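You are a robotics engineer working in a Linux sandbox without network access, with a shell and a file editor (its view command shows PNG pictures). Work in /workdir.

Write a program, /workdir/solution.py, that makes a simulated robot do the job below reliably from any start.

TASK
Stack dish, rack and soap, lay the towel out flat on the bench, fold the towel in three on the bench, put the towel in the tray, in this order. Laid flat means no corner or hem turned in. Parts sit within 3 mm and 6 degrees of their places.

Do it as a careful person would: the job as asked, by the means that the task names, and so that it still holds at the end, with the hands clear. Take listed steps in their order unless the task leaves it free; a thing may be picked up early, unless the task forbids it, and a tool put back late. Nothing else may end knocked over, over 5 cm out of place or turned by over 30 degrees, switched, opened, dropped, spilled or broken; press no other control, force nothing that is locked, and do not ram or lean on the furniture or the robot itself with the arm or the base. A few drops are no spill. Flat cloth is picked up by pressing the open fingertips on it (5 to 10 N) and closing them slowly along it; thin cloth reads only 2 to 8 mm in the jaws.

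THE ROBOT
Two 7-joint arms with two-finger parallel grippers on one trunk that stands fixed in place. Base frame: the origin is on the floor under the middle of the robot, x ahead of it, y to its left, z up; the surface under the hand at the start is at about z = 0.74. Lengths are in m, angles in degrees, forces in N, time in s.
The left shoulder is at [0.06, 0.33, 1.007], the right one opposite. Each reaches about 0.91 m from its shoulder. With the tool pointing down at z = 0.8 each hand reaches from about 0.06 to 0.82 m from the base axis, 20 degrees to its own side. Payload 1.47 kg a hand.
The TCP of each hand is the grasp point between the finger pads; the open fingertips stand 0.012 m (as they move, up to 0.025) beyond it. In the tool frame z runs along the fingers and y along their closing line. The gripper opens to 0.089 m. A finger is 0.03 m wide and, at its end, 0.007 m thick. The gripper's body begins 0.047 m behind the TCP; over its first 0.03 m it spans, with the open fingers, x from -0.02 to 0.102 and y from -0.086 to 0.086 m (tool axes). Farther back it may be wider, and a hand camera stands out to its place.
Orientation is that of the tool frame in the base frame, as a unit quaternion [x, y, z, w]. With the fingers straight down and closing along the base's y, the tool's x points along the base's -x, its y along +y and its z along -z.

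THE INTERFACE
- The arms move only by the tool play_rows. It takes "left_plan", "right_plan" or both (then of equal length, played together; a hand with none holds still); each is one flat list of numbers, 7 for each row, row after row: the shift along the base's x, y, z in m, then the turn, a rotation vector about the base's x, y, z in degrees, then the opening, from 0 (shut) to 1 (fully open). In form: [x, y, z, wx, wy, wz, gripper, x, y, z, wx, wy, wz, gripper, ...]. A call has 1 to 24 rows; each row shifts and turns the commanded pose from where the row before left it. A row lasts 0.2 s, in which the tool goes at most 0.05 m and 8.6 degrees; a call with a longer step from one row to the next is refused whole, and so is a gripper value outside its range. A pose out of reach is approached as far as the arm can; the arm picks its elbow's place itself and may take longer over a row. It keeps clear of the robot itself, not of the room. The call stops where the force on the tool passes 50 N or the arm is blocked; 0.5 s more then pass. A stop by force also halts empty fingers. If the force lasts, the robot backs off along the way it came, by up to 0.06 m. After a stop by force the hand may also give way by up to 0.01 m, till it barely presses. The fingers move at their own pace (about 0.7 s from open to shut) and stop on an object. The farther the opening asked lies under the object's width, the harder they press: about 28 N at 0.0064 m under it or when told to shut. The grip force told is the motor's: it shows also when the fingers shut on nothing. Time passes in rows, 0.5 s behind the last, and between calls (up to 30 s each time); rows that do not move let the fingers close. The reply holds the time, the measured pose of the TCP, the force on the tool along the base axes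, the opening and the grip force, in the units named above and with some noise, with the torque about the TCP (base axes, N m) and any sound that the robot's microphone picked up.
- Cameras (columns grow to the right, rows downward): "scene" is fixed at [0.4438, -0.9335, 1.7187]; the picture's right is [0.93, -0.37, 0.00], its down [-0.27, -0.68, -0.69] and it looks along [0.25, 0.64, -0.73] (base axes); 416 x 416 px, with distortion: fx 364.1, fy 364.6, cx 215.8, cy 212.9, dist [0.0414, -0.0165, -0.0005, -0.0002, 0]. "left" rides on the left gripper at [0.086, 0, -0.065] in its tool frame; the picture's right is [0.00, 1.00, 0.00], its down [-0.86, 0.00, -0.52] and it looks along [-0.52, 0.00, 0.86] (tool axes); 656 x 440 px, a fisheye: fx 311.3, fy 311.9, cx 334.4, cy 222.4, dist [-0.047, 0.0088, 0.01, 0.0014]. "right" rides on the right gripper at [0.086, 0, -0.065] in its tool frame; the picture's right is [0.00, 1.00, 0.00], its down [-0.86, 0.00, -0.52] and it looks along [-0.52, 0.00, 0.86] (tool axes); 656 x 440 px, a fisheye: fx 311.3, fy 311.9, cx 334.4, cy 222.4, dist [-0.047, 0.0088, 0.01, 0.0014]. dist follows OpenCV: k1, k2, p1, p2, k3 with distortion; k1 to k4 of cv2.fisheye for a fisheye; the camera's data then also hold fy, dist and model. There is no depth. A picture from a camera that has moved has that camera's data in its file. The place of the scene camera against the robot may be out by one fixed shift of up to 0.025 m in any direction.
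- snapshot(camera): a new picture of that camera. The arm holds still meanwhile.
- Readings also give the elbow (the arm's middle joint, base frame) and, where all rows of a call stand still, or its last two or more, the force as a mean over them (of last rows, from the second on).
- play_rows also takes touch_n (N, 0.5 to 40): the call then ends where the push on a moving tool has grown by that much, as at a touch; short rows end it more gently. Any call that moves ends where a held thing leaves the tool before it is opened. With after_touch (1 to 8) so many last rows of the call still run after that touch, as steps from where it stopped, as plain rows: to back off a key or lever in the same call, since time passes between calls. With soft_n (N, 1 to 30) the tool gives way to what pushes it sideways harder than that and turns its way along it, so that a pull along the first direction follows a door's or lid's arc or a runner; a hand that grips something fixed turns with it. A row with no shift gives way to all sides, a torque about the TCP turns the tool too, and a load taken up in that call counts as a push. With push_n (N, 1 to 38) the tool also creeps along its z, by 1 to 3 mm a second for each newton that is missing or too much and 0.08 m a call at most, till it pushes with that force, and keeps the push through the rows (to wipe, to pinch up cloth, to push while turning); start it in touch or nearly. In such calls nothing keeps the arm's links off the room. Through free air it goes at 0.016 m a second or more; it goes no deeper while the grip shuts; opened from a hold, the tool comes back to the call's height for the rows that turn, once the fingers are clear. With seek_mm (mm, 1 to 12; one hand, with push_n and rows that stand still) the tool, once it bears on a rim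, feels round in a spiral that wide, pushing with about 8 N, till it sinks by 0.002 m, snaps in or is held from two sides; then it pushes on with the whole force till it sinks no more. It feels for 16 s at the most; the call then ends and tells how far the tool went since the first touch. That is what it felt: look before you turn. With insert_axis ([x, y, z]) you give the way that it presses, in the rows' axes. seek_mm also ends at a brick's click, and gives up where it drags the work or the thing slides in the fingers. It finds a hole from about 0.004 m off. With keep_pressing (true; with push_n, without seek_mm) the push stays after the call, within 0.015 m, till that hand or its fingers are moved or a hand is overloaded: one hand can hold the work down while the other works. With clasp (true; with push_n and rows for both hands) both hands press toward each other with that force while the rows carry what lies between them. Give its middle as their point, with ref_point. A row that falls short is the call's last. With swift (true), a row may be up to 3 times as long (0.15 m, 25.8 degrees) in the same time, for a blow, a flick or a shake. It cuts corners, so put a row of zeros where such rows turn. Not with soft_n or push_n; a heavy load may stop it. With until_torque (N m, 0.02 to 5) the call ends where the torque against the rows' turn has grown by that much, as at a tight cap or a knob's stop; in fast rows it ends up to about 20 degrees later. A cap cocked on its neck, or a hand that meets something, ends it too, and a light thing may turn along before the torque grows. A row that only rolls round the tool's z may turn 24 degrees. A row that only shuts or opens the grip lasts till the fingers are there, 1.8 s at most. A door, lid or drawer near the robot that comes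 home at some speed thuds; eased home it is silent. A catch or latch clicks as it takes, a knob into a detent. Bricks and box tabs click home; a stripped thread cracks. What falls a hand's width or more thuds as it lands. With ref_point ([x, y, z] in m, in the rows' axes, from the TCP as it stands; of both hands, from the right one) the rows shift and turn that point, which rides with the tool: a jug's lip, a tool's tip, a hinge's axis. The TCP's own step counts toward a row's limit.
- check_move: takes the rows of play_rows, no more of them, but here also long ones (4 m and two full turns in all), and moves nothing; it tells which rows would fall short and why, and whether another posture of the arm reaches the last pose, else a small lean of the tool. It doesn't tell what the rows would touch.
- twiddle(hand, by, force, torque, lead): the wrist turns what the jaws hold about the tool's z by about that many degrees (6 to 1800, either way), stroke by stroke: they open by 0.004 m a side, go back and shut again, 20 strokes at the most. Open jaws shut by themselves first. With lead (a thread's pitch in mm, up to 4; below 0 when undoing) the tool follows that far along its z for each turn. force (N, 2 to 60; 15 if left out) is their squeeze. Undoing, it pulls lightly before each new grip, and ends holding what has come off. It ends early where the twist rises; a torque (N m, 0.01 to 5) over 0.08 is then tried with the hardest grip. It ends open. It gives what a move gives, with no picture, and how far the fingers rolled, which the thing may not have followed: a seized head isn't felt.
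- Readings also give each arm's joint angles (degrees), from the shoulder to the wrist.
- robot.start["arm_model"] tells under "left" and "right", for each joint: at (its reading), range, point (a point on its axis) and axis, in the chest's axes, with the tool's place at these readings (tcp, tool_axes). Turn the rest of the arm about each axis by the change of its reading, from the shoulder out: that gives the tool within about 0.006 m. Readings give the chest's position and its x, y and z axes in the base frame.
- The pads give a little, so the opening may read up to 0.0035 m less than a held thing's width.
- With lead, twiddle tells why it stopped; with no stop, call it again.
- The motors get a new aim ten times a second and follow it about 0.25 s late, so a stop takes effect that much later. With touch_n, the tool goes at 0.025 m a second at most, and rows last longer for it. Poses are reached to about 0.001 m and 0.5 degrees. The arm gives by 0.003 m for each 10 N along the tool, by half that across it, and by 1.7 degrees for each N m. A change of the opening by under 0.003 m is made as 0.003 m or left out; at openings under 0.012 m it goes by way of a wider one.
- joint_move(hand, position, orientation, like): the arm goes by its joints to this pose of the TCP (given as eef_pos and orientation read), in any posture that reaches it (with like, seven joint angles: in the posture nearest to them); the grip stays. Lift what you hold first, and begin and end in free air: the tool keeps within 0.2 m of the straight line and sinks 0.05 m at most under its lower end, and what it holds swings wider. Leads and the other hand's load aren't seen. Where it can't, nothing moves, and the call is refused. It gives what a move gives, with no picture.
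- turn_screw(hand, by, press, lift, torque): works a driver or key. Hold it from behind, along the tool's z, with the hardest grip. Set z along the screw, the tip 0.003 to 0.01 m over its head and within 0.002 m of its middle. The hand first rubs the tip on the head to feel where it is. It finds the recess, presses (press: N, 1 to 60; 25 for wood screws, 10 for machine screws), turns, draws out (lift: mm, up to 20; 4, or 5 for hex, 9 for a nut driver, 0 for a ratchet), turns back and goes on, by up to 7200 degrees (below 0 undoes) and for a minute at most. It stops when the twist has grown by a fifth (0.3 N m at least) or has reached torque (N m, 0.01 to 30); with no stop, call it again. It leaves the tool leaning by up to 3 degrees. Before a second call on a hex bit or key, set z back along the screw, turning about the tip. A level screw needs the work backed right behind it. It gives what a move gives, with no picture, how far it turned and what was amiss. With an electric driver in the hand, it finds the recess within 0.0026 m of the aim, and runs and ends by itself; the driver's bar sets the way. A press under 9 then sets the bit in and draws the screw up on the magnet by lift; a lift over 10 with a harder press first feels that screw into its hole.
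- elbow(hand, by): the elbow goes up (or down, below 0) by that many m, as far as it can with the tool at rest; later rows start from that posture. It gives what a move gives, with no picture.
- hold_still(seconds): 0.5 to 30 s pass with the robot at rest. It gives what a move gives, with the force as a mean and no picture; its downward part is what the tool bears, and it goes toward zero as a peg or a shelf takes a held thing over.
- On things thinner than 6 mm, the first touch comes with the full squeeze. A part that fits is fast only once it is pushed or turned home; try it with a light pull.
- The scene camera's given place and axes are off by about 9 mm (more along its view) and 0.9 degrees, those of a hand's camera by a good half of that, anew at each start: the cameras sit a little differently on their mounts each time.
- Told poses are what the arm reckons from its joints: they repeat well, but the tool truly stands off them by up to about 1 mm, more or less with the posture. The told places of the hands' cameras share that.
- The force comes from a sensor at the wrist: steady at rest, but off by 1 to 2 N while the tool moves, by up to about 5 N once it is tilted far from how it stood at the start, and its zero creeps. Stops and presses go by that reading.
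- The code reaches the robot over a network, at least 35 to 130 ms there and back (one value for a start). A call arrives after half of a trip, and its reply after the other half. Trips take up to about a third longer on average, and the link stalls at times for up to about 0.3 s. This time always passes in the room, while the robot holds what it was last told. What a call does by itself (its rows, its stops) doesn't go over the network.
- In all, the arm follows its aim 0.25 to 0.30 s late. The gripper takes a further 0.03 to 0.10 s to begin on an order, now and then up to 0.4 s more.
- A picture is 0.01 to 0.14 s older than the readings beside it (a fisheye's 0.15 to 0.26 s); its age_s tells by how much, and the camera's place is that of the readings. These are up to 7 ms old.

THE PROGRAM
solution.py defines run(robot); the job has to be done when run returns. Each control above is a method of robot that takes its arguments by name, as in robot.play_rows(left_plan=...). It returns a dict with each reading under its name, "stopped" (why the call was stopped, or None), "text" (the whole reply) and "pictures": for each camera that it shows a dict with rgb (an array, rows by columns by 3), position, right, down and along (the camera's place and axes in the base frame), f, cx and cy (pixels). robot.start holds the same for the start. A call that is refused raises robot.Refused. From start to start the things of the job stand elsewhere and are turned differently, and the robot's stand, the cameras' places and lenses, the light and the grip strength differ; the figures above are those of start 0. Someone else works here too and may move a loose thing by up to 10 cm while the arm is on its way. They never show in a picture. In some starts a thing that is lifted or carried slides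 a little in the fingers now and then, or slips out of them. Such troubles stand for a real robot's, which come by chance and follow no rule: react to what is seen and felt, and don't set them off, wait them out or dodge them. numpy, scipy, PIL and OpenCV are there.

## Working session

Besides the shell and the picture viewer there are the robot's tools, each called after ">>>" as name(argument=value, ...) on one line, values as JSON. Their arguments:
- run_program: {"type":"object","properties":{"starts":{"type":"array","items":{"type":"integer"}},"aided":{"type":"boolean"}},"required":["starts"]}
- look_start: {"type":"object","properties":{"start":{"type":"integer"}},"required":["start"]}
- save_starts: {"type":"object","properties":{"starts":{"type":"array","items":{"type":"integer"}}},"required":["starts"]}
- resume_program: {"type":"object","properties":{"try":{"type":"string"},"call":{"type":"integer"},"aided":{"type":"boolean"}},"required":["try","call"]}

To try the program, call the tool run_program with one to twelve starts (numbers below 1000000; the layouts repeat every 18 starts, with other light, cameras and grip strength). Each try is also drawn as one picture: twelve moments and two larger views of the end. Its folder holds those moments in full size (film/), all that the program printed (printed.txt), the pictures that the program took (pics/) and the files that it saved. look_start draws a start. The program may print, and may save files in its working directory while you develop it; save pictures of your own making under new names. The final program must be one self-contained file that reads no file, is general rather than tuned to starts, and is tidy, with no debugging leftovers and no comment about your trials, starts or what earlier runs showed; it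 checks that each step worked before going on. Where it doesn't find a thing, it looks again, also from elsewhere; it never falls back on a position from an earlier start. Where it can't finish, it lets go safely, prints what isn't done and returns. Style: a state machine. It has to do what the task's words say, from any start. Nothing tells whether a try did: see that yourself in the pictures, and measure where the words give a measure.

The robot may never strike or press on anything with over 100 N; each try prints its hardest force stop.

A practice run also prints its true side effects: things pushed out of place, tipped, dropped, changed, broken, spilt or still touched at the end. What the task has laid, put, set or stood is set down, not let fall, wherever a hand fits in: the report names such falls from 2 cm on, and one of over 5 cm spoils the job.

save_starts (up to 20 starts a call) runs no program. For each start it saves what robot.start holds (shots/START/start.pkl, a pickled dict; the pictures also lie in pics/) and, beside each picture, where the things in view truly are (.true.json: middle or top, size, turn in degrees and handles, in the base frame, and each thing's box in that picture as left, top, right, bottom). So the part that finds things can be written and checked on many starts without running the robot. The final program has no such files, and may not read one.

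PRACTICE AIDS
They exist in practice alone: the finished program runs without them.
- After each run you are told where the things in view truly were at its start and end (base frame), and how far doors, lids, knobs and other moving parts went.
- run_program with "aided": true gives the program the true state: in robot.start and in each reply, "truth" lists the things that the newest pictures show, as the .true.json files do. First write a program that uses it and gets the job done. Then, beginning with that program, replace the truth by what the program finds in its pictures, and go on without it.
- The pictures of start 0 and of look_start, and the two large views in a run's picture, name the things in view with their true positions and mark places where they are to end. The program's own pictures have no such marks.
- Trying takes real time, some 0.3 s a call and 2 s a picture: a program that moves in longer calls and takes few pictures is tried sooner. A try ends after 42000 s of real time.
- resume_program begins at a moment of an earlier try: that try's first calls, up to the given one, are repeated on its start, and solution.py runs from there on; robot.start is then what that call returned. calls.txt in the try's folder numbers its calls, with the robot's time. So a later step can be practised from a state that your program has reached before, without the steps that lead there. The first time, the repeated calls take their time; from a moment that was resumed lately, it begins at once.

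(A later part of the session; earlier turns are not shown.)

>>> run_program(starts=[18,20,22,23,24,26,27,28,29,30,32,35], aided=true)

```text
start 18: the program ran to its end; ended at 524 s after 252 calls; force stops 0; side effects: none; picture: runs/027_start18/film.png
truly, at the start (base frame, m): white soap dish middle [0.648, 0.344, 0.762], turned 146.0 degrees; slatted soap rack middle [0.499, 0.274, 0.762], turned -81.0 degrees; green soap middle [0.407, 0.263, 0.765], turned -87.0 degrees; towel middle [0.526, 0.056, 0.764], its own corners [[0.499, -0.046, 0.743], [0.585, 0.03, 0.743], [0.617, 0.137, 0.743], [0.449, 0.002, 0.772]], 21% lying open; bench top [0.699, -0.065, 0.74], turned -94.0 degrees; tray inside top [0.519, -0.361, 0.745], turned -104.0 degrees; small black work board middle [0.511, 0.275, 0.746], turned -83.0 degrees; tray middle [0.519, -0.361, 0.754], turned -104.0 degrees
truly, at the end (base frame, m): white soap dish middle [0.611, 0.303, 0.763], turned 97.0 degrees; slatted soap rack middle [0.612, 0.303, 0.768], turned -83.0 degrees; green soap middle [0.611, 0.305, 0.789], turned -83.0 degrees; towel middle [0.519, -0.36, 0.758], its own corners [[0.666, -0.352, 0.769], [0.398, -0.306, 0.769], [0.358, -0.384, 0.748], [0.643, -0.455, 0.769]], 32% lying open; bench top [0.699, -0.065, 0.74], turned -94.0 degrees; tray inside top [0.519, -0.361, 0.745], turned -104.0 degrees; small black work board middle [0.511, 0.275, 0.746], turned -83.0 degrees; tray middle [0.519, -0.361, 0.754], turned -104.0 degrees

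start 20: the program ran to its end; ended at 632 s after 291 calls; force stops 0; side effects: none; picture: runs/027_start20/film.png
truly, at the start (base frame, m): white soap dish middle [0.583, 0.5, 0.762], turned -2.0 degrees; slatted soap rack middle [0.602, 0.347, 0.756], turned 103.0 degrees; green soap middle [0.411, 0.318, 0.765], turned 172.0 degrees; towel middle [0.575, 0.139, 0.767], its own corners [[0.577, 0.049, 0.743], [0.642, 0.133, 0.743], [0.635, 0.26, 0.743], [0.564, 0.068, 0.788]], 20% lying open; bench top [0.749, 0.095, 0.74], turned -78.0 degrees; tray inside top [0.637, -0.241, 0.745], turned -76.0 degrees; small black work board middle [0.462, 0.394, 0.746], turned -78.0 degrees; tray middle [0.637, -0.241, 0.754], turned -76.0 degrees
truly, at the end (base frame, m): white soap dish middle [0.457, 0.423, 0.763], turned 12.0 degrees; slatted soap rack middle [0.457, 0.424, 0.768], turned 12.0 degrees; green soap middle [0.457, 0.424, 0.789], turned -168.0 degrees; towel middle [0.657, -0.261, 0.756], its own corners [[0.539, -0.36, 0.766], [0.805, -0.264, 0.758], [0.772, -0.162, 0.765], [0.512, -0.261, 0.748]], 33% lying open; bench top [0.749, 0.095, 0.74], turned -78.0 degrees; tray inside top [0.637, -0.241, 0.745], turned -76.0 degrees; small black work board middle [0.462, 0.394, 0.746], turned -78.0 degrees; tray middle [0.637, -0.241, 0.754], turned -76.0 degrees

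start 22: the program ran to its end; ended at 491 s after 228 calls; force stops 0; side effects: none; picture: runs/027_start22/film.png
truly, at the start (base frame, m): white soap dish middle [0.567, 0.298, 0.763], turned -174.0 degrees; slatted soap rack middle [0.556, 0.164, 0.756], turned -94.0 degrees; green soap middle [0.344, 0.207, 0.765], turned -88.0 degrees; towel middle [0.455, -0.039, 0.764], its own corners [[0.434, -0.144, 0.743], [0.516, -0.063, 0.743], [0.536, 0.065, 0.743], [0.388, -0.096, 0.771]], 21% lying open; bench top [0.668, -0.126, 0.74], turned -92.0 degrees; tray inside top [0.481, -0.457, 0.745], turned -79.0 degrees; small black work board middle [0.448, 0.218, 0.746], turned -84.0 degrees; tray middle [0.481, -0.457, 0.754], turned -79.0 degrees
truly, at the end (base frame, m): white soap dish middle [0.437, 0.233, 0.763], turned -84.0 degrees; slatted soap rack middle [0.437, 0.233, 0.768], turned -83.0 degrees; green soap middle [0.436, 0.232, 0.789], turned -83.0 degrees; towel middle [0.475, -0.466, 0.757], its own corners [[0.31, -0.44, 0.759], [0.595, -0.373, 0.766], [0.621, -0.475, 0.77], [0.344, -0.545, 0.762]], 33% lying open; bench top [0.668, -0.126, 0.74], turned -92.0 degrees; tray inside top [0.481, -0.457, 0.745], turned -79.0 degrees; small black work board middle [0.448, 0.218, 0.746], turned -84.0 degrees; tray middle [0.481, -0.457, 0.754], turned -79.0 degrees

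start 23: the program ran to its end; ended at 613 s after 300 calls; force stops 0; side effects: none; picture: runs/027_start23/film.png
truly, at the start (base frame, m): white soap dish middle [0.534, 0.354, 0.762], turned 53.0 degrees; slatted soap rack middle [0.386, 0.231, 0.756], turned -101.0 degrees; green soap middle [0.309, 0.297, 0.765], turned -101.0 degrees; towel middle [0.371, -0.081, 0.759], its own corners [[0.384, -0.185, 0.743], [0.444, -0.097, 0.743], [0.434, 0.01, 0.746], [0.219, -0.088, 0.743]], 32% lying open; bench top [0.615, -0.083, 0.74], turned -91.0 degrees; tray inside top [0.415, -0.415, 0.745], turned -87.0 degrees; small black work board middle [0.413, 0.285, 0.746], turned -97.0 degrees; tray middle [0.415, -0.415, 0.754], turned -87.0 degrees
truly, at the end (base frame, m): white soap dish middle [0.505, 0.29, 0.763], turned 83.0 degrees; slatted soap rack middle [0.506, 0.291, 0.768], turned -97.0 degrees; green soap middle [0.507, 0.292, 0.789], turned -97.0 degrees; towel middle [0.407, -0.436, 0.756], its own corners [[0.288, -0.352, 0.759], [0.549, -0.388, 0.767], [0.548, -0.495, 0.757], [0.272, -0.456, 0.771]], 31% lying open; bench top [0.615, -0.083, 0.74], turned -91.0 degrees; tray inside top [0.415, -0.415, 0.745], turned -87.0 degrees; small black work board middle [0.413, 0.285, 0.746], turned -97.0 degrees; tray middle [0.415, -0.415, 0.754], turned -87.0 degrees

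start 24: the program ran to its end; ended at 490 s after 242 calls; force stops 0; side effects: none; picture: runs/027_start24/film.png
truly, at the start (base frame, m): white soap dish middle [0.531, 0.143, 0.763], turned -22.0 degrees; slatted soap rack middle [0.422, 0.283, 0.756], turned -79.0 degrees; green soap middle [0.318, 0.286, 0.765], turned 127.0 degrees; towel middle [0.51, -0.123, 0.765], its own corners [[0.484, -0.221, 0.743], [0.57, -0.147, 0.743], [0.599, -0.031, 0.743], [0.438, -0.18, 0.777]], 21% lying open; bench top [0.65, -0.137, 0.74], turned -91.0 degrees; tray inside top [0.452, -0.421, 0.745], turned -95.0 degrees; tray middle [0.452, -0.421, 0.754], turned -95.0 degrees; small black work board middle [0.419, 0.217, 0.746], turned -93.0 degrees
truly, at the end (base frame, m): white soap dish middle [0.521, 0.212, 0.763], turned -92.0 degrees; slatted soap rack middle [0.522, 0.212, 0.768], turned -92.0 degrees; green soap middle [0.521, 0.211, 0.789], turned 88.0 degrees; towel middle [0.447, -0.403, 0.755], its own corners [[0.589, -0.38, 0.767], [0.306, -0.342, 0.756], [0.293, -0.453, 0.756], [0.578, -0.481, 0.761]], 32% lying open; bench top [0.65, -0.137, 0.74], turned -91.0 degrees; tray inside top [0.452, -0.421, 0.745], turned -95.0 degrees; small black work board middle [0.419, 0.217, 0.746], turned -93.0 degrees; tray middle [0.452, -0.421, 0.754], turned -95.0 degrees

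start 26: the program ran to its end; ended at 489 s after 221 calls; force stops 0; side effects: none; picture: runs/027_start26/film.png
truly, at the start (base frame, m): white soap dish middle [0.494, 0.271, 0.763], turned -79.0 degrees; slatted soap rack middle [0.394, 0.252, 0.762], turned -77.0 degrees; green soap middle [0.303, 0.235, 0.765], turned -83.0 degrees; towel middle [0.407, -0.033, 0.762], its own corners [[0.403, -0.127, 0.743], [0.475, -0.049, 0.744], [0.493, 0.046, 0.743], [0.294, -0.061, 0.743]], 24% lying open; bench top [0.601, -0.115, 0.74], turned -92.0 degrees; tray inside top [0.418, -0.43, 0.745], turned -83.0 degrees; small black work board middle [0.406, 0.254, 0.746], turned -79.0 degrees; tray middle [0.418, -0.43, 0.754], turned -83.0 degrees
truly, at the end (base frame, m): white soap dish middle [0.494, 0.271, 0.763], turned -79.0 degrees; slatted soap rack middle [0.494, 0.271, 0.768], turned -79.0 degrees; green soap middle [0.494, 0.27, 0.789], turned -80.0 degrees; towel middle [0.424, -0.449, 0.756], its own corners [[0.289, -0.511, 0.764], [0.566, -0.445, 0.765], [0.532, -0.35, 0.755], [0.267, -0.414, 0.764]], 32% lying open; bench top [0.601, -0.115, 0.74], turned -92.0 degrees; tray inside top [0.418, -0.43, 0.745], turned -83.0 degrees; small black work board middle [0.406, 0.254, 0.746], turned -79.0 degrees; tray middle [0.418, -0.43, 0.754], turned -83.0 degrees

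start 27: the program ran to its end; ended at 531 s after 272 calls; force stops 0; side effects: none; picture: runs/027_start27/film.png
truly, at the start (base frame, m): white soap dish middle [0.559, 0.327, 0.763], turned 97.0 degrees; slatted soap rack middle [0.438, 0.323, 0.756], turned 87.0 degrees; green soap middle [0.396, 0.213, 0.765], turned 157.0 degrees; towel middle [0.546, -0.005, 0.766], its own corners [[0.549, -0.098, 0.743], [0.607, -0.01, 0.743], [0.591, 0.107, 0.743], [0.545, -0.06, 0.799]], 19% lying open; bench top [0.686, -0.065, 0.74], turned -86.0 degrees; tray inside top [0.53, -0.371, 0.745], turned -103.0 degrees; tray middle [0.53, -0.371, 0.754], turned -103.0 degrees; small black work board middle [0.444, 0.281, 0.746], turned -86.0 degrees
truly, at the end (base frame, m): white soap dish middle [0.541, 0.29, 0.763], turned 94.0 degrees; slatted soap rack middle [0.541, 0.291, 0.768], turned 94.0 degrees; green soap middle [0.541, 0.291, 0.789], turned 94.0 degrees; towel middle [0.544, -0.35, 0.756], its own corners [[0.651, -0.461, 0.756], [0.387, -0.354, 0.763], [0.422, -0.252, 0.761], [0.688, -0.36, 0.77]], 32% lying open; bench top [0.686, -0.065, 0.74], turned -86.0 degrees; tray inside top [0.53, -0.371, 0.745], turned -103.0 degrees; small black work board middle [0.444, 0.281, 0.746], turned -86.0 degrees; tray middle [0.53, -0.371, 0.754], turned -103.0 degrees

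start 28: the program ran to its end; ended at 698 s after 333 calls; force stops 0; side effects: none; picture: runs/027_start28/film.png
truly, at the start (base frame, m): white soap dish middle [0.57, 0.351, 0.763], turned 54.0 degrees; slatted soap rack middle [0.437, 0.317, 0.762], turned -93.0 degrees; green soap middle [0.344, 0.324, 0.765], turned -99.0 degrees; towel middle [0.488, 0.053, 0.768], its own corners [[0.48, -0.036, 0.743], [0.553, 0.04, 0.744], [0.564, 0.17, 0.743], [0.463, -0.019, 0.793]], 20% lying open; bench top [0.689, -0.054, 0.74], turned -87.0 degrees; tray inside top [0.523, -0.447, 0.745], turned -95.0 degrees; small black work board middle [0.449, 0.316, 0.746], turned -95.0 degrees
truly, at the end (base frame, m): white soap dish middle [0.55, 0.32, 0.763], turned 84.0 degrees; slatted soap rack middle [0.55, 0.32, 0.768], turned -96.0 degrees; green soap middle [0.549, 0.321, 0.789], turned -96.0 degrees; towel middle [0.524, -0.45, 0.755], its own corners [[0.652, -0.534, 0.758], [0.362, -0.479, 0.763], [0.39, -0.373, 0.755], [0.669, -0.429, 0.772]], 33% lying open; bench top [0.689, -0.054, 0.74], turned -87.0 degrees; tray inside top [0.523, -0.447, 0.745], turned -95.0 degrees; small black work board middle [0.449, 0.316, 0.746], turned -95.0 degrees; tray middle [0.523, -0.447, 0.754], turned -95.0 degrees

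start 29: the program ran to its end; ended at 506 s after 238 calls; force stops 0; side effects: none; picture: runs/027_start29/film.png
truly, at the start (base frame, m): white soap dish middle [0.587, 0.325, 0.763], turned -84.0 degrees; slatted soap rack middle [0.461, 0.298, 0.762], turned -92.0 degrees; green soap middle [0.371, 0.361, 0.765], turned 153.0 degrees; towel middle [0.52, -0.103, 0.765], its own corners [[0.504, -0.202, 0.743], [0.58, -0.119, 0.744], [0.596, -0.016, 0.743], [0.459, -0.161, 0.78]], 20% lying open; bench top [0.691, -0.068, 0.74], turned -87.0 degrees; tray inside top [0.535, -0.367, 0.745], turned -94.0 degrees; small black work board middle [0.473, 0.297, 0.746], turned -94.0 degrees; tray middle [0.535, -0.367, 0.754], turned -94.0 degrees
truly, at the end (base frame, m): white soap dish middle [0.573, 0.303, 0.763], turned -94.0 degrees; slatted soap rack middle [0.573, 0.303, 0.768], turned -94.0 degrees; green soap middle [0.574, 0.303, 0.789], turned 86.0 degrees; towel middle [0.535, -0.372, 0.758], its own corners [[0.678, -0.333, 0.77], [0.398, -0.321, 0.766], [0.387, -0.433, 0.764], [0.676, -0.441, 0.762]], 32% lying open; bench top [0.691, -0.068, 0.74], turned -87.0 degrees; tray inside top [0.535, -0.367, 0.745], turned -94.0 degrees; small black work board middle [0.473, 0.297, 0.746], turned -94.0 degrees; tray middle [0.535, -0.367, 0.754], turned -94.0 degrees

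start 30: the program ran to its end; ended at 512 s after 259 calls; force stops 0; side effects: none; picture: runs/027_start30/film.png
truly, at the start (base frame, m): white soap dish middle [0.602, 0.281, 0.762], turned 72.0 degrees; slatted soap rack middle [0.443, 0.323, 0.762], turned -78.0 degrees; green soap middle [0.348, 0.292, 0.765], turned -103.0 degrees; towel middle [0.433, -0.014, 0.766], its own corners [[0.418, -0.109, 0.743], [0.492, -0.032, 0.744], [0.506, 0.105, 0.743], [0.411, -0.082, 0.798]], 20% lying open; bench top [0.638, -0.116, 0.74], turned -96.0 degrees; tray inside top [0.452, -0.358, 0.745], turned -103.0 degrees; tray middle [0.452, -0.358, 0.754], turned -103.0 degrees; small black work board middle [0.451, 0.275, 0.746], turned -99.0 degrees
truly, at the end (base frame, m): white soap dish middle [0.552, 0.276, 0.763], turned 81.0 degrees; slatted soap rack middle [0.553, 0.276, 0.768], turned -99.0 degrees; green soap middle [0.553, 0.277, 0.789], turned -99.0 degrees; towel middle [0.451, -0.347, 0.756], its own corners [[0.568, -0.449, 0.758], [0.289, -0.366, 0.751], [0.33, -0.263, 0.765], [0.593, -0.356, 0.77]], 33% lying open; bench top [0.638, -0.116, 0.74], turned -96.0 degrees; tray inside top [0.452, -0.358, 0.745], turned -103.0 degrees; small black work board middle [0.451, 0.275, 0.746], turned -99.0 degrees; tray middle [0.452, -0.358, 0.754], turned -103.0 degrees

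start 32: the program ran to its end; ended at 656 s after 296 calls; force stops 0; side effects: none; picture: runs/027_start32/film.png
truly, at the start (base frame, m): white soap dish middle [0.57, 0.221, 0.763], turned 84.0 degrees; slatted soap rack middle [0.452, 0.28, 0.762], turned -83.0 degrees; green soap middle [0.362, 0.209, 0.765], turned -25.0 degrees; towel middle [0.566, -0.028, 0.765], its own corners [[0.553, -0.131, 0.743], [0.63, -0.045, 0.743], [0.64, 0.073, 0.743], [0.526, -0.098, 0.783]], 21% lying open; bench top [0.71, -0.047, 0.74], turned -87.0 degrees; tray inside top [0.551, -0.361, 0.745], turned -80.0 degrees; small black work board middle [0.464, 0.281, 0.746], turned -85.0 degrees; tray middle [0.551, -0.361, 0.754], turned -80.0 degrees
truly, at the end (base frame, m): white soap dish middle [0.564, 0.289, 0.763], turned 95.0 degrees; slatted soap rack middle [0.564, 0.289, 0.768], turned -85.0 degrees; green soap middle [0.565, 0.289, 0.789], turned -85.0 degrees; towel middle [0.553, -0.349, 0.756], its own corners [[0.425, -0.428, 0.756], [0.688, -0.375, 0.768], [0.68, -0.249, 0.748], [0.397, -0.319, 0.764]], 34% lying open; bench top [0.71, -0.047, 0.74], turned -87.0 degrees; tray inside top [0.551, -0.361, 0.745], turned -80.0 degrees; small black work board middle [0.464, 0.281, 0.746], turned -85.0 degrees; tray middle [0.551, -0.361, 0.754], turned -80.0 degrees

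start 35: the program ran to its end; ended at 437 s after 359 calls; force stops 0; side effects: none; picture: runs/027_start35/film.png
truly, at the start (base frame, m): white soap dish middle [0.546, 0.438, 0.763], turned -106.0 degrees; slatted soap rack middle [0.419, 0.416, 0.756], turned -82.0 degrees; green soap middle [0.352, 0.256, 0.762], turned -104.0 degrees; towel middle [0.47, -0.041, 0.766], its own corners [[0.483, -0.135, 0.743], [0.53, -0.038, 0.743], [0.51, 0.083, 0.743], [0.44, -0.132, 0.776]], 20% lying open; bench top [0.684, 0.023, 0.74], turned -81.0 degrees; tray inside top [0.552, -0.337, 0.745], turned -89.0 degrees; small black work board middle [0.449, 0.358, 0.746], turned -82.0 degrees
truly, at the end (base frame, m): white soap dish middle [0.546, 0.438, 0.763], turned -106.0 degrees; slatted soap rack middle [0.419, 0.416, 0.756], turned -82.0 degrees; green soap middle [0.352, 0.256, 0.762], turned -104.0 degrees; towel middle [0.47, -0.041, 0.766], its own corners [[0.483, -0.135, 0.743], [0.53, -0.038, 0.743], [0.51, 0.083, 0.743], [0.44, -0.132, 0.776]], 20% lying open; bench top [0.684, 0.023, 0.74], turned -81.0 degrees; tray inside top [0.552, -0.337, 0.745], turned -89.0 degrees; small black work board middle [0.449, 0.358, 0.746], turned -82.0 degrees; tray middle [0.552, -0.337, 0.754], turned -89.0 degrees
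```

```bash
cd /workdir; python3 dev/rep.py 027 | sed 's/ f[0-9]* d[0-9]* b[0-9]*} HEAP/} HEAP/g' | cut -c1-900; head -50 runs/027_start35/debug.txt | grep -v "^#.*play\|joint" | cut -c1-220; sort runs/027_start35/debug.txt | grep FAIL | uniq -c
```

```text
18(0) D R S @106 {0- .21 156x247} HEAP p0/9 d34 p7/8 d46 p7/7 PEAK p7/4 sp24 {0- .89 390x304 f893 d27 b18} HEMn p7/6 >n {0- .98 401x304 f949 d27 b11} HEMf p6/6 >f {0+ 1.0 402x302 f981 d9 b6} HEMf p6/6 >f {0+ 1.0 401x301 f985 d10 b8} HEMf p6/4 >f {0+ 1.0 401x302 f976 d11 b8} FOLD p3/4 {1+ .67 264x306 f961 d12 b6 short 6,-4} FOLD p6/6 {2+ .33 134x312 f949 d8 b8 short 0,2} CARRY p0/12 {2+ .32 140x313 f921 d19 b18 short -11,-7} END S Done. t523
20(2) D [#25 the fingers met something at the dish] find D R [#50 a move was stopped: stopped in row 9 (left hand): the held thing left the tool; the comman] find R S @143 {0- .2 155x243} HEAP p8/0 d39 p7/7 d47 p8/4 PEAK p8/4 sp24 {0- .71 379x298 f746 d50 b43} HEMn p6/7 >f {0+ 1.0 404x303 f973 d10 b7} HEMn p6/6 >f {0+ 1.0 403x303 f976 d9 b7} HEMn p6/6 >f {0- .98 400x309 f950 d16 b8} HEMn p6/12 >n {0+ 1.0 403x306 f968 d10 b7} HEMn p6/6 >f {0+ 1.0 406x303 f974 d9 b7} FOLD p6/6 {1+ .69 268x307 f969 d9 b7 short 8,7} FOLD p4/3 {2+ .36 139x312 f955 d10 b10 short 11,2} CARRY p0/12 {2+ .33 144x311 f895 d34 b25 short 14,12} END S Done. t631
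22(4) D R S @102 {0- .21 156x247} HEAP p0/8 d39 p7/8 d52 p6/8 PEAK p6/8 sp23 {0- .9 388x301 f912 d37 b12} HEMn p6/4 >n {0+ 1.0 401x302 f975 d9 b6} HEMf p6/4 >f {0+ 1.0 401x303 f976 d11 b7} HEMf p4/5 >f {0+ 1.0 399x301 f980 d10 b6} FOLD p5/4 {1+ .68 266x306 f967 d13 b6 short 0,2} FOLD p4/4 {2+ .34 134x312 f965 d9 b8 short 0,1} CARRY p0/10 {2+ .33 131x302 f926 d13 b14 short 7,12} END S Done. t491
23(5) D R S @111 {0- .32 246x216} HEAP p9/0 d28 p8/8 d50 p7/8 PEAK p4/8 sp22 {0- .83 384x306 f839 d49 b11} HEMn p7/6 >n {0- .94 399x304 f929 d25 b6} HEMf p7/6 >f {0+ 1.0 402x304 f974 d11 b8} HEMf p7/6 >f {0- 1.0 399x306 f969 d18 b11} HEMn p6/6 >n {0+ 1.0 402x303 f982 d9 b6} HEMf p8/6 >f {0- 1.0 401x308 f957 d16 b10} HEMn p6/4 >n {0+ 1.0 403x302 f978 d12 b8} FOLD p5/6 {1+ .68 268x308 f965 d13 b8 short -1,15} FOLD p6/6 {2+ .33 136x312 f937 d10 b8 short -1,3} CARRY p0/12 {2+ .31 145x300 f855 d19 b13 short 124,118} END S Done. t612
24(6) D R S @113 {0- .21 153x251} HEAP p11/0 d37 p10/4 d52 p7/4 PEAK p7/4 sp24 {0- .9 392x305 f897 d28 b9} HEMn p6/6 >n {0+ 1.0 400x306 f975 d10 b8} HEMf p6/6 >f {0+ 1.0 400x304 f982 d8 b6} HEMf p6/6 >f {0+ 1.0 400x304 f984 d9 b6} FOLD p6/4 {1+ .67 263x305 f976 d11 b6 short 1,6} FOLD p4/4 {2+ .34 132x314 f965 d9 b6 short 0,1} CARRY p0/11 {2+ .32 144x306 f898 d16 b13 short -24,-27} END S Done. t490
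26(8) D R S @88 {0- .24 192x205} HEAP p0/11 d31 p7/11 d47 p7/7 PEAK p7/5 sp23 {0- .82 395x299 f822 d49 b15} HEMn p5/5 >n {0+ 1.0 400x303 f971 d12 b8} HEMf p6/6 >f {0+ 1.0 402x304 f983 d10 b6} HEMf p5/6 >f {0+ 1.0 400x304 f988 d9 b8} FOLD p4/5 {1+ .67 264x306 f977 d10 b6 short 1,4} FOLD p4/4 {2+ .34 136x312 f959 d9 b8 short -4,-5} CARRY p0/12 {2+ .32 144x304 f886 d17 b10 short -22,-24} END S Done. t489
27(9) D [#22 a move was stopped: stopped in row 6 (left hand): the held thing left the tool; the comman] find D R S [#68 the soap does not sit in its place] find S @149 {0- .19 158x231} HEAP p0/11 d34 p5/9 d49 p5/8 PEAK p4/8 sp22 {0- .86 390x302 f860 d42 b9} HEMn p5/4 >n {0+ 1.0 401x303 f975 d11 b8} HEMf p6/6 >f {0+ 1.0 402x304 f978 d9 b6} HEMf p6/6 >f {0+ 1.0 399x303 f983 d10 b10} FOLD p5/6 {1+ .68 266x306 f977 d9 b8 short 0,6} FOLD p6/6 {2+ .33 134x316 f942 d10 b8 short 1,1} CARRY p0/12 {2+ .32 144x314 f885 d18 b16 short -11,-20} END S Done. t530
28(10) D R S @95 {0- .2 156x244} HEAP p0/12 d30 p8/11 d52 p8/8 PEAK [#111 no corner trails clearly] {0- .34 146x362} HEAP p0/25 d28 p8/21 d50 p4/7 PEAK p4/7 sp20 {0- .74 400x278} HEAP p7/0 d52 p6/7 PEAK p6/5 sp22 {0- .89 395x306 f885 d36 b10} HEMn p7/6 >n {0- .96 401x305 f946 d29 b7} HEMf p7/7 >f {0+ 1.0 403x305 f975 d11 b8} FOLD p4/6 {1+ .68 268x308 f968 d10 b8 short 3,3} FOLD p6/6 {2+ .33 134x318 f940 d10 b10 short 2,3} CARRY [#306 the towel has been moved] {2+ .33 132x318 f947 d10 b8 short 4,5} CARRY p0/11 {2+ .33 138x314 f916 d15 b17 short 6,18} END S Done. t697
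29(11) D R S @106 {0- .2 151x226} HEAP p13/0 d29 p11/8 d48 p7/6 PEAK p6/6 sp25 {0- .88 397x303 f862 d55 b72} HEMn p4/5 >f {0+ 1.0 402x304 f975 d10 b6} HEMf p5/4 >f {0+ 1.0 399x304 f978 d8 b8} HEMf p6/4 >f {0+ 1.0 401x303 f978 d9 b10} FOLD p4/5 {1+ .67 263x305 f972 d10 b8 short 4,6} FOLD p4/4 {2+ .34 132x312 f972 d9 b8 short 2,3} CARRY p0/12 {2+ .32 136x306 f953 d11 b10 short -6,-5} END S Done. t506
30(12) D R [#32 the rack has been moved] find R S [#63 the soap does not sit in its place] find S @130 {0- .2 161x242} HEAP p0/9 d41 p5/9 d47 p5/5 PEAK p4/5 sp22 {0- .88 393x302 f877 d42 b8} HEMn p6/6 >n {0+ 1.0 403x303 f973 d10 b7} HEMf p6/7 >f {0+ 1.0 403x304 f974 d12 b7} HEMf p7/6 >f {0+ 1.0 402x304 f974 d11 b7} FOLD p6/4 {1+ .67 264x307 f966 d14 b8 short 5,5} FOLD p4/6 {2+ .35 134x312 f961 d8 b8 short -2,0} CARRY p0/11 {2+ .33 139x299 f928 d14 b10 short -6,-1} END S Done. t512
32(14) D R [#30 the rack has been moved] find R S @119 {0- .21 167x224} HEAP p0/10 d35 p10/10 d43 p9/6 d52 p8/6 PEAK p7/7 sp25 {0- .75 399x288} HEAP p0/6 d52 p10/6 PEAK p7/6 sp23 {0- .84 372x308 f885 d30 b8} HEMn p7/6 >n {0- .96 399x304 f946 d20 b15} HEMf p5/5 >f {0+ 1.0 400x306 f982 d10 b8} FOLD p5/4 {1+ .68 270x308 f962 d10 b6 short -7,12} FOLD p5/5 {2+ .33 136x312 f952 d10 b8 short 2,2} CARRY p0/12 {2+ .34 145x303 f928 d13 b11 short -20,-13} END S Done. t655
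35(17) D [#23 the dish is not in the fingers] find D [#34 the dish is not in the fingers] find D [#45 the dish is not in the fingers] find D [#56 the dish is not in the fingers] find D [#67 the dish is not in the fingers] find D [#78 the dish is not in the fingers] find D [#89 the dish is not in the fingers] find D [#101 the dish is not in the fingers] find D [#112 the dish is not in the fingers] find D [#123 the dish is not in the fingers] find D [#134 the dish is not in the fingers] find D [#145 the dish is not in the fingers] find D [#156 the dish is not in the fingers] find D [#168 the dish is not in the fingers] find D [#179 the dish is not in the fingers] find D [#190 the dish is not in the fingers] find D [#201 the dish is not in the fingers] find D [#212 the dish is not in the fingers] find D [#223 the dish is not in the fingers] find D [#235 the dish is not in the fingers] find 
STATE look_round
# 1 LOOK left [0] dish [0.546, 0.438, 0.763] y-106.0 t0 rack [0.419, 0.416, 0.756] y-82.0 t8 soap [0.352, 0.256, 0.762] y-104.0 t14 towel open 0.20 top 0.807 c [[0.483, -0.135, 0.743], [0.53, -0.038, 0.743], [0.51, 0.083
# 2 LOOK right [1] dish [0.546, 0.438, 0.763] y-106.0 t0 rack [0.419, 0.416, 0.756] y-82.0 t8 soap [0.352, 0.256, 0.762] y-104.0 t14 towel open 0.20 top 0.807 c [[0.483, -0.135, 0.743], [0.53, -0.038, 0.743], [0.51, 0.08
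TRAY patch[ 0.5421 -0.3375] a0.6 [0.365 0.215]
> survey
# 6 LOOK left [2] dish [0.546, 0.438, 0.763] y-106.0 t0 rack [0.419, 0.416, 0.756] y-82.0 t8 soap [0.352, 0.256, 0.762] y-104.0 t14 towel open 0.20 top 0.807 c [[0.483, -0.135, 0.743], [0.53, -0.038, 0.743], [0.51, 0.083
# 8 LOOK left [3] dish [0.546, 0.438, 0.763] y-106.0 t0 rack [0.419, 0.416, 0.756] y-82.0 t8 soap [0.352, 0.256, 0.762] y-104.0 t14 towel open 0.20 top 0.807 c [[0.483, -0.135, 0.743], [0.53, -0.038, 0.743], [0.51, 0.083
# 11 LOOK left [4] dish [0.546, 0.438, 0.763] y-106.0 t0 rack [0.419, 0.416, 0.756] y-82.0 t8 soap [0.352, 0.256, 0.762] y-104.0 t14 towel open 0.20 top 0.807 c [[0.483, -0.135, 0.743], [0.53, -0.038, 0.743], [0.51, 0.08
# 14 LOOK left [5] dish [0.546, 0.438, 0.763] y-106.0 t0 rack [0.419, 0.416, 0.756] y-82.0 t8 soap [0.352, 0.256, 0.762] y-104.0 t14 towel open 0.20 top 0.807 c [[0.483, -0.135, 0.743], [0.53, -0.038, 0.743], [0.51, 0.08
< survey (view, view, view, view)
STATE set_dish
> dish_site
< dish_site dish[0.5283 0.383  0.763 ] y99.0 t0.0 s0.00
> take dish dish[0.5283 0.383  0.763 ] y99.0 t0.0 s0.00
# 17 LOOK left [6] dish [0.546, 0.438, 0.763] y-106.0 t0 rack [0.419, 0.416, 0.756] y-82.0 t8 soap [0.352, 0.256, 0.762] y-104.0 t14 towel open 0.20 top 0.807 c [[0.483, -0.135, 0.743], [0.53, -0.038, 0.743], [0.51, 0.08
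> recheck view dish
< recheck dish[0.5443 0.4486 0.7927] y74.4 t0.9 s1.00
# 19 LOOK left [7] dish [0.546, 0.438, 0.763] y-106.0 t0 rack [0.419, 0.416, 0.756] y-82.0 t8 soap [0.352, 0.256, 0.762] y-104.0 t14 towel open 0.20 top 0.807 c [[0.483, -0.135, 0.743], [0.53, -0.038, 0.743], [0.51, 0.08
> recheck view dish
< recheck dish[0.545  0.4483 0.7926] y74.4 t0.8 s1.00
# 21 LOOK left [8] dish [0.546, 0.438, 0.763] y-106.0 t0 rack [0.419, 0.416, 0.756] y-82.0 t8 soap [0.352, 0.256, 0.762] y-104.0 t14 towel open 0.20 top 0.807 c [[0.483, -0.135, 0.743], [0.53, -0.038, 0.743], [0.51, 0.08
> recheck view dish
< recheck dish[0.5456 0.4481 0.793 ] y74.4 t0.8 s1.00
< take TROUBLE the dish is not in the fingers
FAIL set_dish the dish is not in the fingers
PRINT set_dish: the dish is not in the fingers
STATE find_parts
> put_back
> relocate
# 26 LOOK left [9] dish [0.546, 0.438, 0.763] y-106.0 t0 rack [0.419, 0.416, 0.756] y-82.0 t8 soap [0.352, 0.256, 0.762] y-104.0 t14 towel open 0.20 top 0.807 c [[0.483, -0.135, 0.743], [0.53, -0.038, 0.743], [0.51, 0.08
> recheck view dish
< recheck dish[0.5386 0.4396 0.7945] y74.5 t0.3 s0.99
> recheck view rack
< recheck rack[0.4123 0.4144 0.7884] y-81.3 t4.0 s0.86
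     31 FAIL set_dish the dish is not in the fingers
```

```bash
cd /workdir; cat src/c_parts.py src/d_eyes.py
```

```text
# ---------------------------------------------------------------- dish, rack, soap, board

SIZES = {"dish": (0.120, 0.084, 0.020), "rack": (0.104, 0.068, 0.018), "soap": (0.076, 0.046, 0.024)}
BOARD_SIZE, BOARD_Z = (0.28, 0.15), BENCH_Z + 0.013
DISH_WALL, DISH_FLOOR = 0.0068, 0.0055
SLAT_WIDTH, SLAT_PITCH, SLAT_HEIGHT, RAIL_FROM = 0.010, 0.016, 0.006, 0.042
SLATS = np.array([-1.5, -0.5, 0.5, 1.5]) * SLAT_PITCH
SOAP_ROUNDING = 0.006
CHANNELS = {"dish": (0.0, 0.3, 0.7), "rack": (1.0, 0.0, -1.0), "soap": (-1.2, 1.8, -0.3)}


def edge_marks(look):
    """Points on a part's upper edges, each with the level direction in which the picture gets darker.

    A held rack is seen from one end, where the lower edge of its rail shows better than its slats' ends.
    """
    x, y, z = np.array(SIZES[look.split()[-1]]) / 2
    marks = []

    def rectangle(x, y, z, outward, spare, count):
        for side in (1, -1):
            marks.extend((s, side * y, z, 0, side * outward, 0) for s in np.linspace(spare - x, x - spare, count))
            marks.extend((side * x, s, z, side * outward, 0, 0) for s in np.linspace(spare - y, y - spare, count))

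    if look == "dish":
        rectangle(x, y, z, 1, 0.005, 12)
        rectangle(x - DISH_WALL, y - DISH_WALL, z, -1, 0.005, 10)
    elif look == "soap":
        rectangle(x, y, z, 1, 0.008, 12)
    else:
        for slat, side in itertools.product(SLATS, (1, -1)):
            marks.extend((s, slat + side * SLAT_WIDTH / 2, z, 0, side, 0) for s in np.linspace(-0.038, 0.038, 7))
        for gap, side in itertools.product((-SLAT_PITCH, 0.0, SLAT_PITCH), (1, -1) if look == "rack" else (1, 1)):
            marks.extend((side * RAIL_FROM, gap + s, z - SLAT_HEIGHT, -side, 0, 0) for s in (-0.001, 0.001))
        if look == "rack":
            for slat, side in itertools.product(SLATS, (1, -1)):
                marks.extend((side * x, slat + s, z, side, 0, 0) for s in (-0.002, 0.0, 0.002))
        else:
            marks.extend((x - 0.0004, s, -z, 1, 0, 0) for s in np.linspace(-0.03, 0.03, 14))
    return np.array(marks, float).reshape(-1, 2, 3).transpose(1, 0, 2)


class Part:
    """The pose of the dish, the rack or the soap: its middle, and its axes (long, short, up) as columns."""

    MARKS = {look: edge_marks(look) for look in (*SIZES, "held rack")}

    def __init__(self, kind, p, axes, held=False):
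        self.kind, self.p, self.axes, self.held = kind, np.array(p, float), np.array(axes, float), held
        self.look = "held rack" if held and kind == "rack" else kind
        self.size = np.array(SIZES[kind])
        self.yaw = bearing(self.axes[:, 0])
        self.tilt = np.degrees(np.arccos(min(1.0, self.axes[2, 2])))
        self.patch = Patch(self.p, self.yaw, self.size[:2])
        self.support = 0.0

    def place(self, local):
        return self.p + np.asarray(local) @ self.axes.T

    def nudged(self, change):
        return Part(self.kind, self.p + change[:3], Rotation.from_rotvec(change[3:]).as_matrix() @ self.axes, self.held)

    def raised(self, dz):
        return self.nudged(np.r_[0.0, 0.0, dz, 0.0, 0.0, 0.0])

    def reversed(self):
        return self.nudged(np.r_[0.0, 0.0, 0.0, np.pi * self.axes[:, 2]])

    def facing(self, yaw):
        """The same pose, told with the long axis near this yaw."""
        return self if abs(wrap(self.yaw - yaw)) <= 90 else self.reversed()

    def edges(self, eye):
        """The edge points as seen from the eye, with their darker sides and the edges' directions."""
        local, outward = self.MARKS[self.look]
        if self.look == "held rack" and (eye - self.p) @ self.axes[:, 0] < 0:
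            return self.reversed().edges(eye)
        points, outward = self.place(local), outward @ self.axes.T
        along = np.cross(self.axes[:, 2], outward)
        if self.kind == "soap":
            points = points - SOAP_ROUNDING * (outward + self.axes[:, 2])
            side_shows = ((eye - points) * outward).sum(-1, keepdims=True) > SOAP_ROUNDING
            points = points - side_shows * (self.size[2] - 2 * SOAP_ROUNDING) * self.axes[:, 2]
            outward = unit(np.cross(points - eye, along))
            points = points + SOAP_ROUNDING * outward
        return points, outward, along

    def covers(self, eye, points):
        """Whether this part lies in the way from the eye to the points."""
        start, ends = (eye - self.p) @ self.axes, (points - self.p) @ self.axes
        hidden = np.zeros(len(points), bool)
        for height in self.size[2] * np.array([0.5, 0.0]):
            share = (start[2] - height) / (start[2] - ends[:, 2])
            crossing = start[:2] + share[:, None] * (ends[:, :2] - start[:2])
            hidden |= (share < 0.995) & (np.abs(crossing) < self.size[:2] / 2 + 0.001).all(-1)
        return hidden


def match_edges(view, part, others, reach):
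    """For the part's edge points in sight: where the picture has the edge, and the direction across it."""
    eye = view.camera()[0]
    points, outward, along = part.edges(eye)
    pixels = view.project(points)
    tangent = unit(view.project(points + 0.001 * along) - pixels)
    normal = tangent[:, ::-1] * [1, -1]
    normal *= np.sign(((view.project(points + 0.001 * outward) - pixels) * normal).sum(-1))[:, None]
    offsets = np.arange(-reach - 1.5, reach + 1.6, 0.5)
    lines = pixels[:, None] + offsets[:, None] * normal[:, None]
    channel = view.rgb @ CHANNELS[part.kind]
    profile = np.mean([view.sample(channel, lines + s * tangent[:, None]) for s in (-1.0, 0.0, 1.0)], axis=0)
    slope = -ndimage.gaussian_filter1d(profile, 1.5, axis=1, order=1, mode="nearest") * 2
    peaks = (slope[:, 1:-1] >= slope[:, :-2]) & (slope[:, 1:-1] > slope[:, 2:])
    best = 1 + np.argmax(peaks * slope[:, 1:-1] * np.exp(-0.5 * (offsets[1:-1] / reach) ** 2), axis=1)
    before, top, after = (slope[np.arange(len(best)), best + k] for k in (-1, 0, 1))
    shift = offsets[best] + 0.25 * (before - after) / np.minimum(before - 2 * top + after, -1e-6)
    in_sight = view.sample(view.seen, lines).min(1) > 0.99
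    for other in others:
        if other.kind != part.kind and other.p[2] > part.p[2] + 0.002:
            in_sight &= ~other.covers(eye, points)
    found = in_sight & (top > 3.0) & (np.abs(shift) <= reach + 1)
    return in_sight, found, pixels + shift[:, None] * normal, normal


def fit_parts(views, parts, reaches=(7, 5, 3, 2), heights=None, rest=(), calibrate=False):
    """Moves the parts, and if asked the camera on its mount, till their edges lie on those in the pictures.

    The kinds in `heights` are known to lie level with their middles that high. The `rest` may hide some edges.
    """
    mount = views[0].mount
    for reach in reaches:
        matches = [[match_edges(v, part, [*parts, *rest], reach) for v in views] for part in parts]

        def misses(change):
            trial = mount + change[-6:] * calibrate
            terms = [0.5 * trial / np.repeat([0.004, 0.008], 3) if calibrate else change[-6:]]
            for k, part in enumerate(parts):
                own = change[6 * k:6 * k + 6]
                moved = part.nudged(own)
                terms.append(own / np.repeat([0.01, 0.15], 3))
                if part.kind in (heights or {}):
                    terms.append(np.tile(np.r_[moved.axes[:2, 2] / 0.05, (moved.p[2] - heights[part.kind]) / 0.01], 100))
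                for view, (_, found, pixels, normal) in zip(views, matches[k]):
                    seen_at = view.project(moved.edges(view.camera(trial)[0])[0], trial)
                    terms.append(((seen_at - pixels) * normal).sum(-1)[found])
            return np.concatenate(terms)

        change = optimize.least_squares(misses, np.zeros(6 * len(parts) + 6), loss="cauchy", f_scale=0.25 * reach,
                                        x_scale=0.001, max_nfev=8).x
        parts = [part.nudged(change[6 * k:6 * k + 6]) for k, part in enumerate(parts)]
        mount += change[-6:] * calibrate
    for part in parts:
        hits = sight = 0
        for view in views:
            in_sight, found, pixels, _ = match_edges(view, part, [*parts, *rest], 2)
            hits += (found & (length(view.project(part.edges(view.camera()[0])[0]) - pixels) < 1.0)).sum()
            sight += in_sight.sum()
        part.support = hits / max(sight, 0.25 * len(views) * len(Part.MARKS[part.look][0]))
    return parts


def calibrate(views, parts):
    """Finds how the camera sits on its mount from pictures of the parts that were taken all round."""
    parts = fit_parts(views, parts, (10, 7, 5, 3), calibrate=True)
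    parts = [refit(views, part) for part in parts]
    heights = {}
    for part in parts:
        resting = min((z + part.size[2] / 2 for z in (BENCH_Z, BOARD_Z)), key=lambda z: abs(z - part.p[2]))
        if part.tilt < 5 and abs(resting - part.p[2]) < 0.0045:
            heights[part.kind] = resting
    return fit_parts(views, parts, (3, 2, 2), heights, calibrate=True)


def refit(views, guess):
    """Fits one part; where its edges do not all match, also from guesses that are tilted."""
    best = fit_parts(views, [guess], (9, 6, 4, 3, 2))[0]
    for angle in (0, 180, 90, 270, 45, 135, 225, 315):
        if best.support > 0.93:
            break
        tilted = guess.nudged(np.r_[0.0, 0.0, 0.0, 0.22 * heading(guess.yaw + angle), 0.0])
        best = max(best, fit_parts(views, [tilted], (7, 4, 3, 2))[0], key=lambda part: part.support)
    return best


def guess_part(view, kind, bench, around, half, z):
    """Rough poses of a part, from its colour or its stripes on the level z."""
    grid = Grid(around, half, z, 0.002)
    found = view.classes(grid.points)
    found[bench.gap(grid.points) > -0.005] = UNSEEN
    colour = view.sample(view.colour, view.project(grid.points))
    size = np.array(SIZES[kind])
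    if kind == "rack":
        patches = [match_slats(grid, np.where(found == UNSEEN, 0.0, np.minimum(colour[..., 2] + colour[..., 0], 0.0)))]
    else:
        mask = found == GREEN if kind == "soap" else np.isin(found, (WHITE, GREY)) & (colour[..., 2] > -0.1)
        mask = ndimage.binary_opening(ndimage.binary_fill_holes(ndimage.binary_closing(mask, iterations=2)), iterations=2)
        patches = [grid.box(blob) for blob in grid.blobs(mask, 0.3 * size[0] * size[1])]
        patches = [p for p in patches if (np.abs(p.size / size[:2] - 1) < 0.45).all()]
    return [Part(kind, at(p.middle, z - size[2] * (0.0 if kind == "soap" else 0.5)), turn_z(p.angle)) for p in patches]


def match_slats(grid, brightness):
    """The place where four bright slats have three dark gaps between them."""
    offsets = np.stack(np.meshgrid(*[np.arange(-32, 33) * grid.pitch] * 2), -1)
    best = (-np.inf, None)
    for angle in np.arange(-90.0, 90.0, 3.0):
        u, v = np.moveaxis(np.abs(Patch((0, 0), angle, (0, 0)).local(offsets)), -1, 0)
        inside = (v < SLATS[-1] + SLAT_WIDTH / 2) & (u < SIZES["rack"][0] / 2)
        gaps = inside & (np.abs(wrap(v, SLAT_PITCH)) < (SLAT_PITCH - SLAT_WIDTH) / 2) & (u < RAIL_FROM)
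        slats = inside & (np.abs(wrap(v, SLAT_PITCH)) > (SLAT_PITCH - SLAT_WIDTH) / 2)
        score = cv2.filter2D(brightness.astype(np.float32), -1, slats / slats.sum() - gaps / gaps.sum())
        _, top, _, where = cv2.minMaxLoc(score)
        if top > best[0]:
            best = (top, Patch(grid.place(where), angle, SIZES["rack"][:2]))
    return best[1]


def find_part(view, kind, bench, around, half, z=BOARD_Z + 0.015):
    """The part's pose from one picture, or None."""
    parts = [refit([view], guess) for guess in guess_part(view, kind, bench, around, half, z)]
    return max((part for part in parts if part.support > 0.6), key=lambda part: part.support, default=None)


def find_board(views, bench):
    grid = Grid(bench.place([-0.15, 0.0]), 0.65, BOARD_Z, 0.004)
    evidence = 0.0
    for view in views:
        found = view.classes(grid.points)
        evidence = evidence + ((found == DARK) + 0.2 * (found == GREY) - 0.3 * (found == WOOD))
    evidence = evidence * (bench.gap(grid.points) < -0.005) / len(views)
    board, score = grid.match(evidence, BOARD_SIZE, np.arange(-90.0, 90.0, 5.0), {-0.002: 1, 0.002: -1, 0.02: -1, 0.022: 0})
    return board if score > 0.008 else None


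# ---------------------------------------------------------------- looking

class Eyes:
    """Takes pictures with the hand cameras, from poses that the arms have room for."""

    def __init__(self, rig):
        self.rig = rig
        self.mount = {h: np.zeros(6) for h in HANDS}

    def look(self, hand):
        picture = self.rig.robot.snapshot(camera=hand)["pictures"][hand]
        return View(self.rig, hand, picture, self.mount[hand])

    def rise(self, hand, z):
        """Takes a hand up to this height, if it is lower."""
        way = z - self.rig.pose(hand).p[2]
        if way > 0.01:
            self.rig.follow({hand: self.rig.above(hand, way)})

    def look_over(self, hand, target, height, turn, lean):
        """A picture from above the target; the wrist is turned by about `turn` from the arm's own bearing."""
        rig, arm, plans = self.rig, self.rig.arm[hand], []
        out = arm.azimuth(target)
        for more, less, ahead in itertools.product((0, 25, -25, 50, -50, 90, -90), (0, 12), (0.0, -0.06, 0.06, -0.14)):
            yaw = out + turn + more
            pose = Pose((0, 0, 0), yaw, heading(yaw) * (lean - less))
            place = at(np.asarray(target)[:2] + ahead * heading(out), BENCH_Z + height) - pose.axes @ CAMERA_IN_TOOL
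            plans.append((abs(more) / 40 + less / 15 + abs(ahead) / 0.04, [pose.moved_to(place)]))
        pose = rig.pick(hand, [plan[1:] for plan in sorted(plans, key=lambda plan: plan[0])], rig.joints(OTHER[hand]))[0][0]
        self.rise(hand, min(pose.p[2], BENCH_Z + 0.13))
        rig.go(hand, pose, grip=1.0, settle=2)
        return self.look(hand)

    def park(self, hand):
        """Puts a hand in front of its own shoulder, out of the other's way."""
        rig = self.rig
        plans = [([Pose(at(rig.arm[hand].shoulder[:2] + reach * heading(rig.bench.angle + SIDE[hand] * swing), BENCH_Z + 0.31),
                        rig.bench.angle)],) for swing, reach in itertools.product((0, -10, -20), (0.34, 0.40))]
        pose = rig.pick(hand, plans)[0][0]
        if length(rig.pose(hand).p - pose.p) > 0.02:
            self.rise(hand, BENCH_Z + 0.15)
            rig.go(hand, pose)
```

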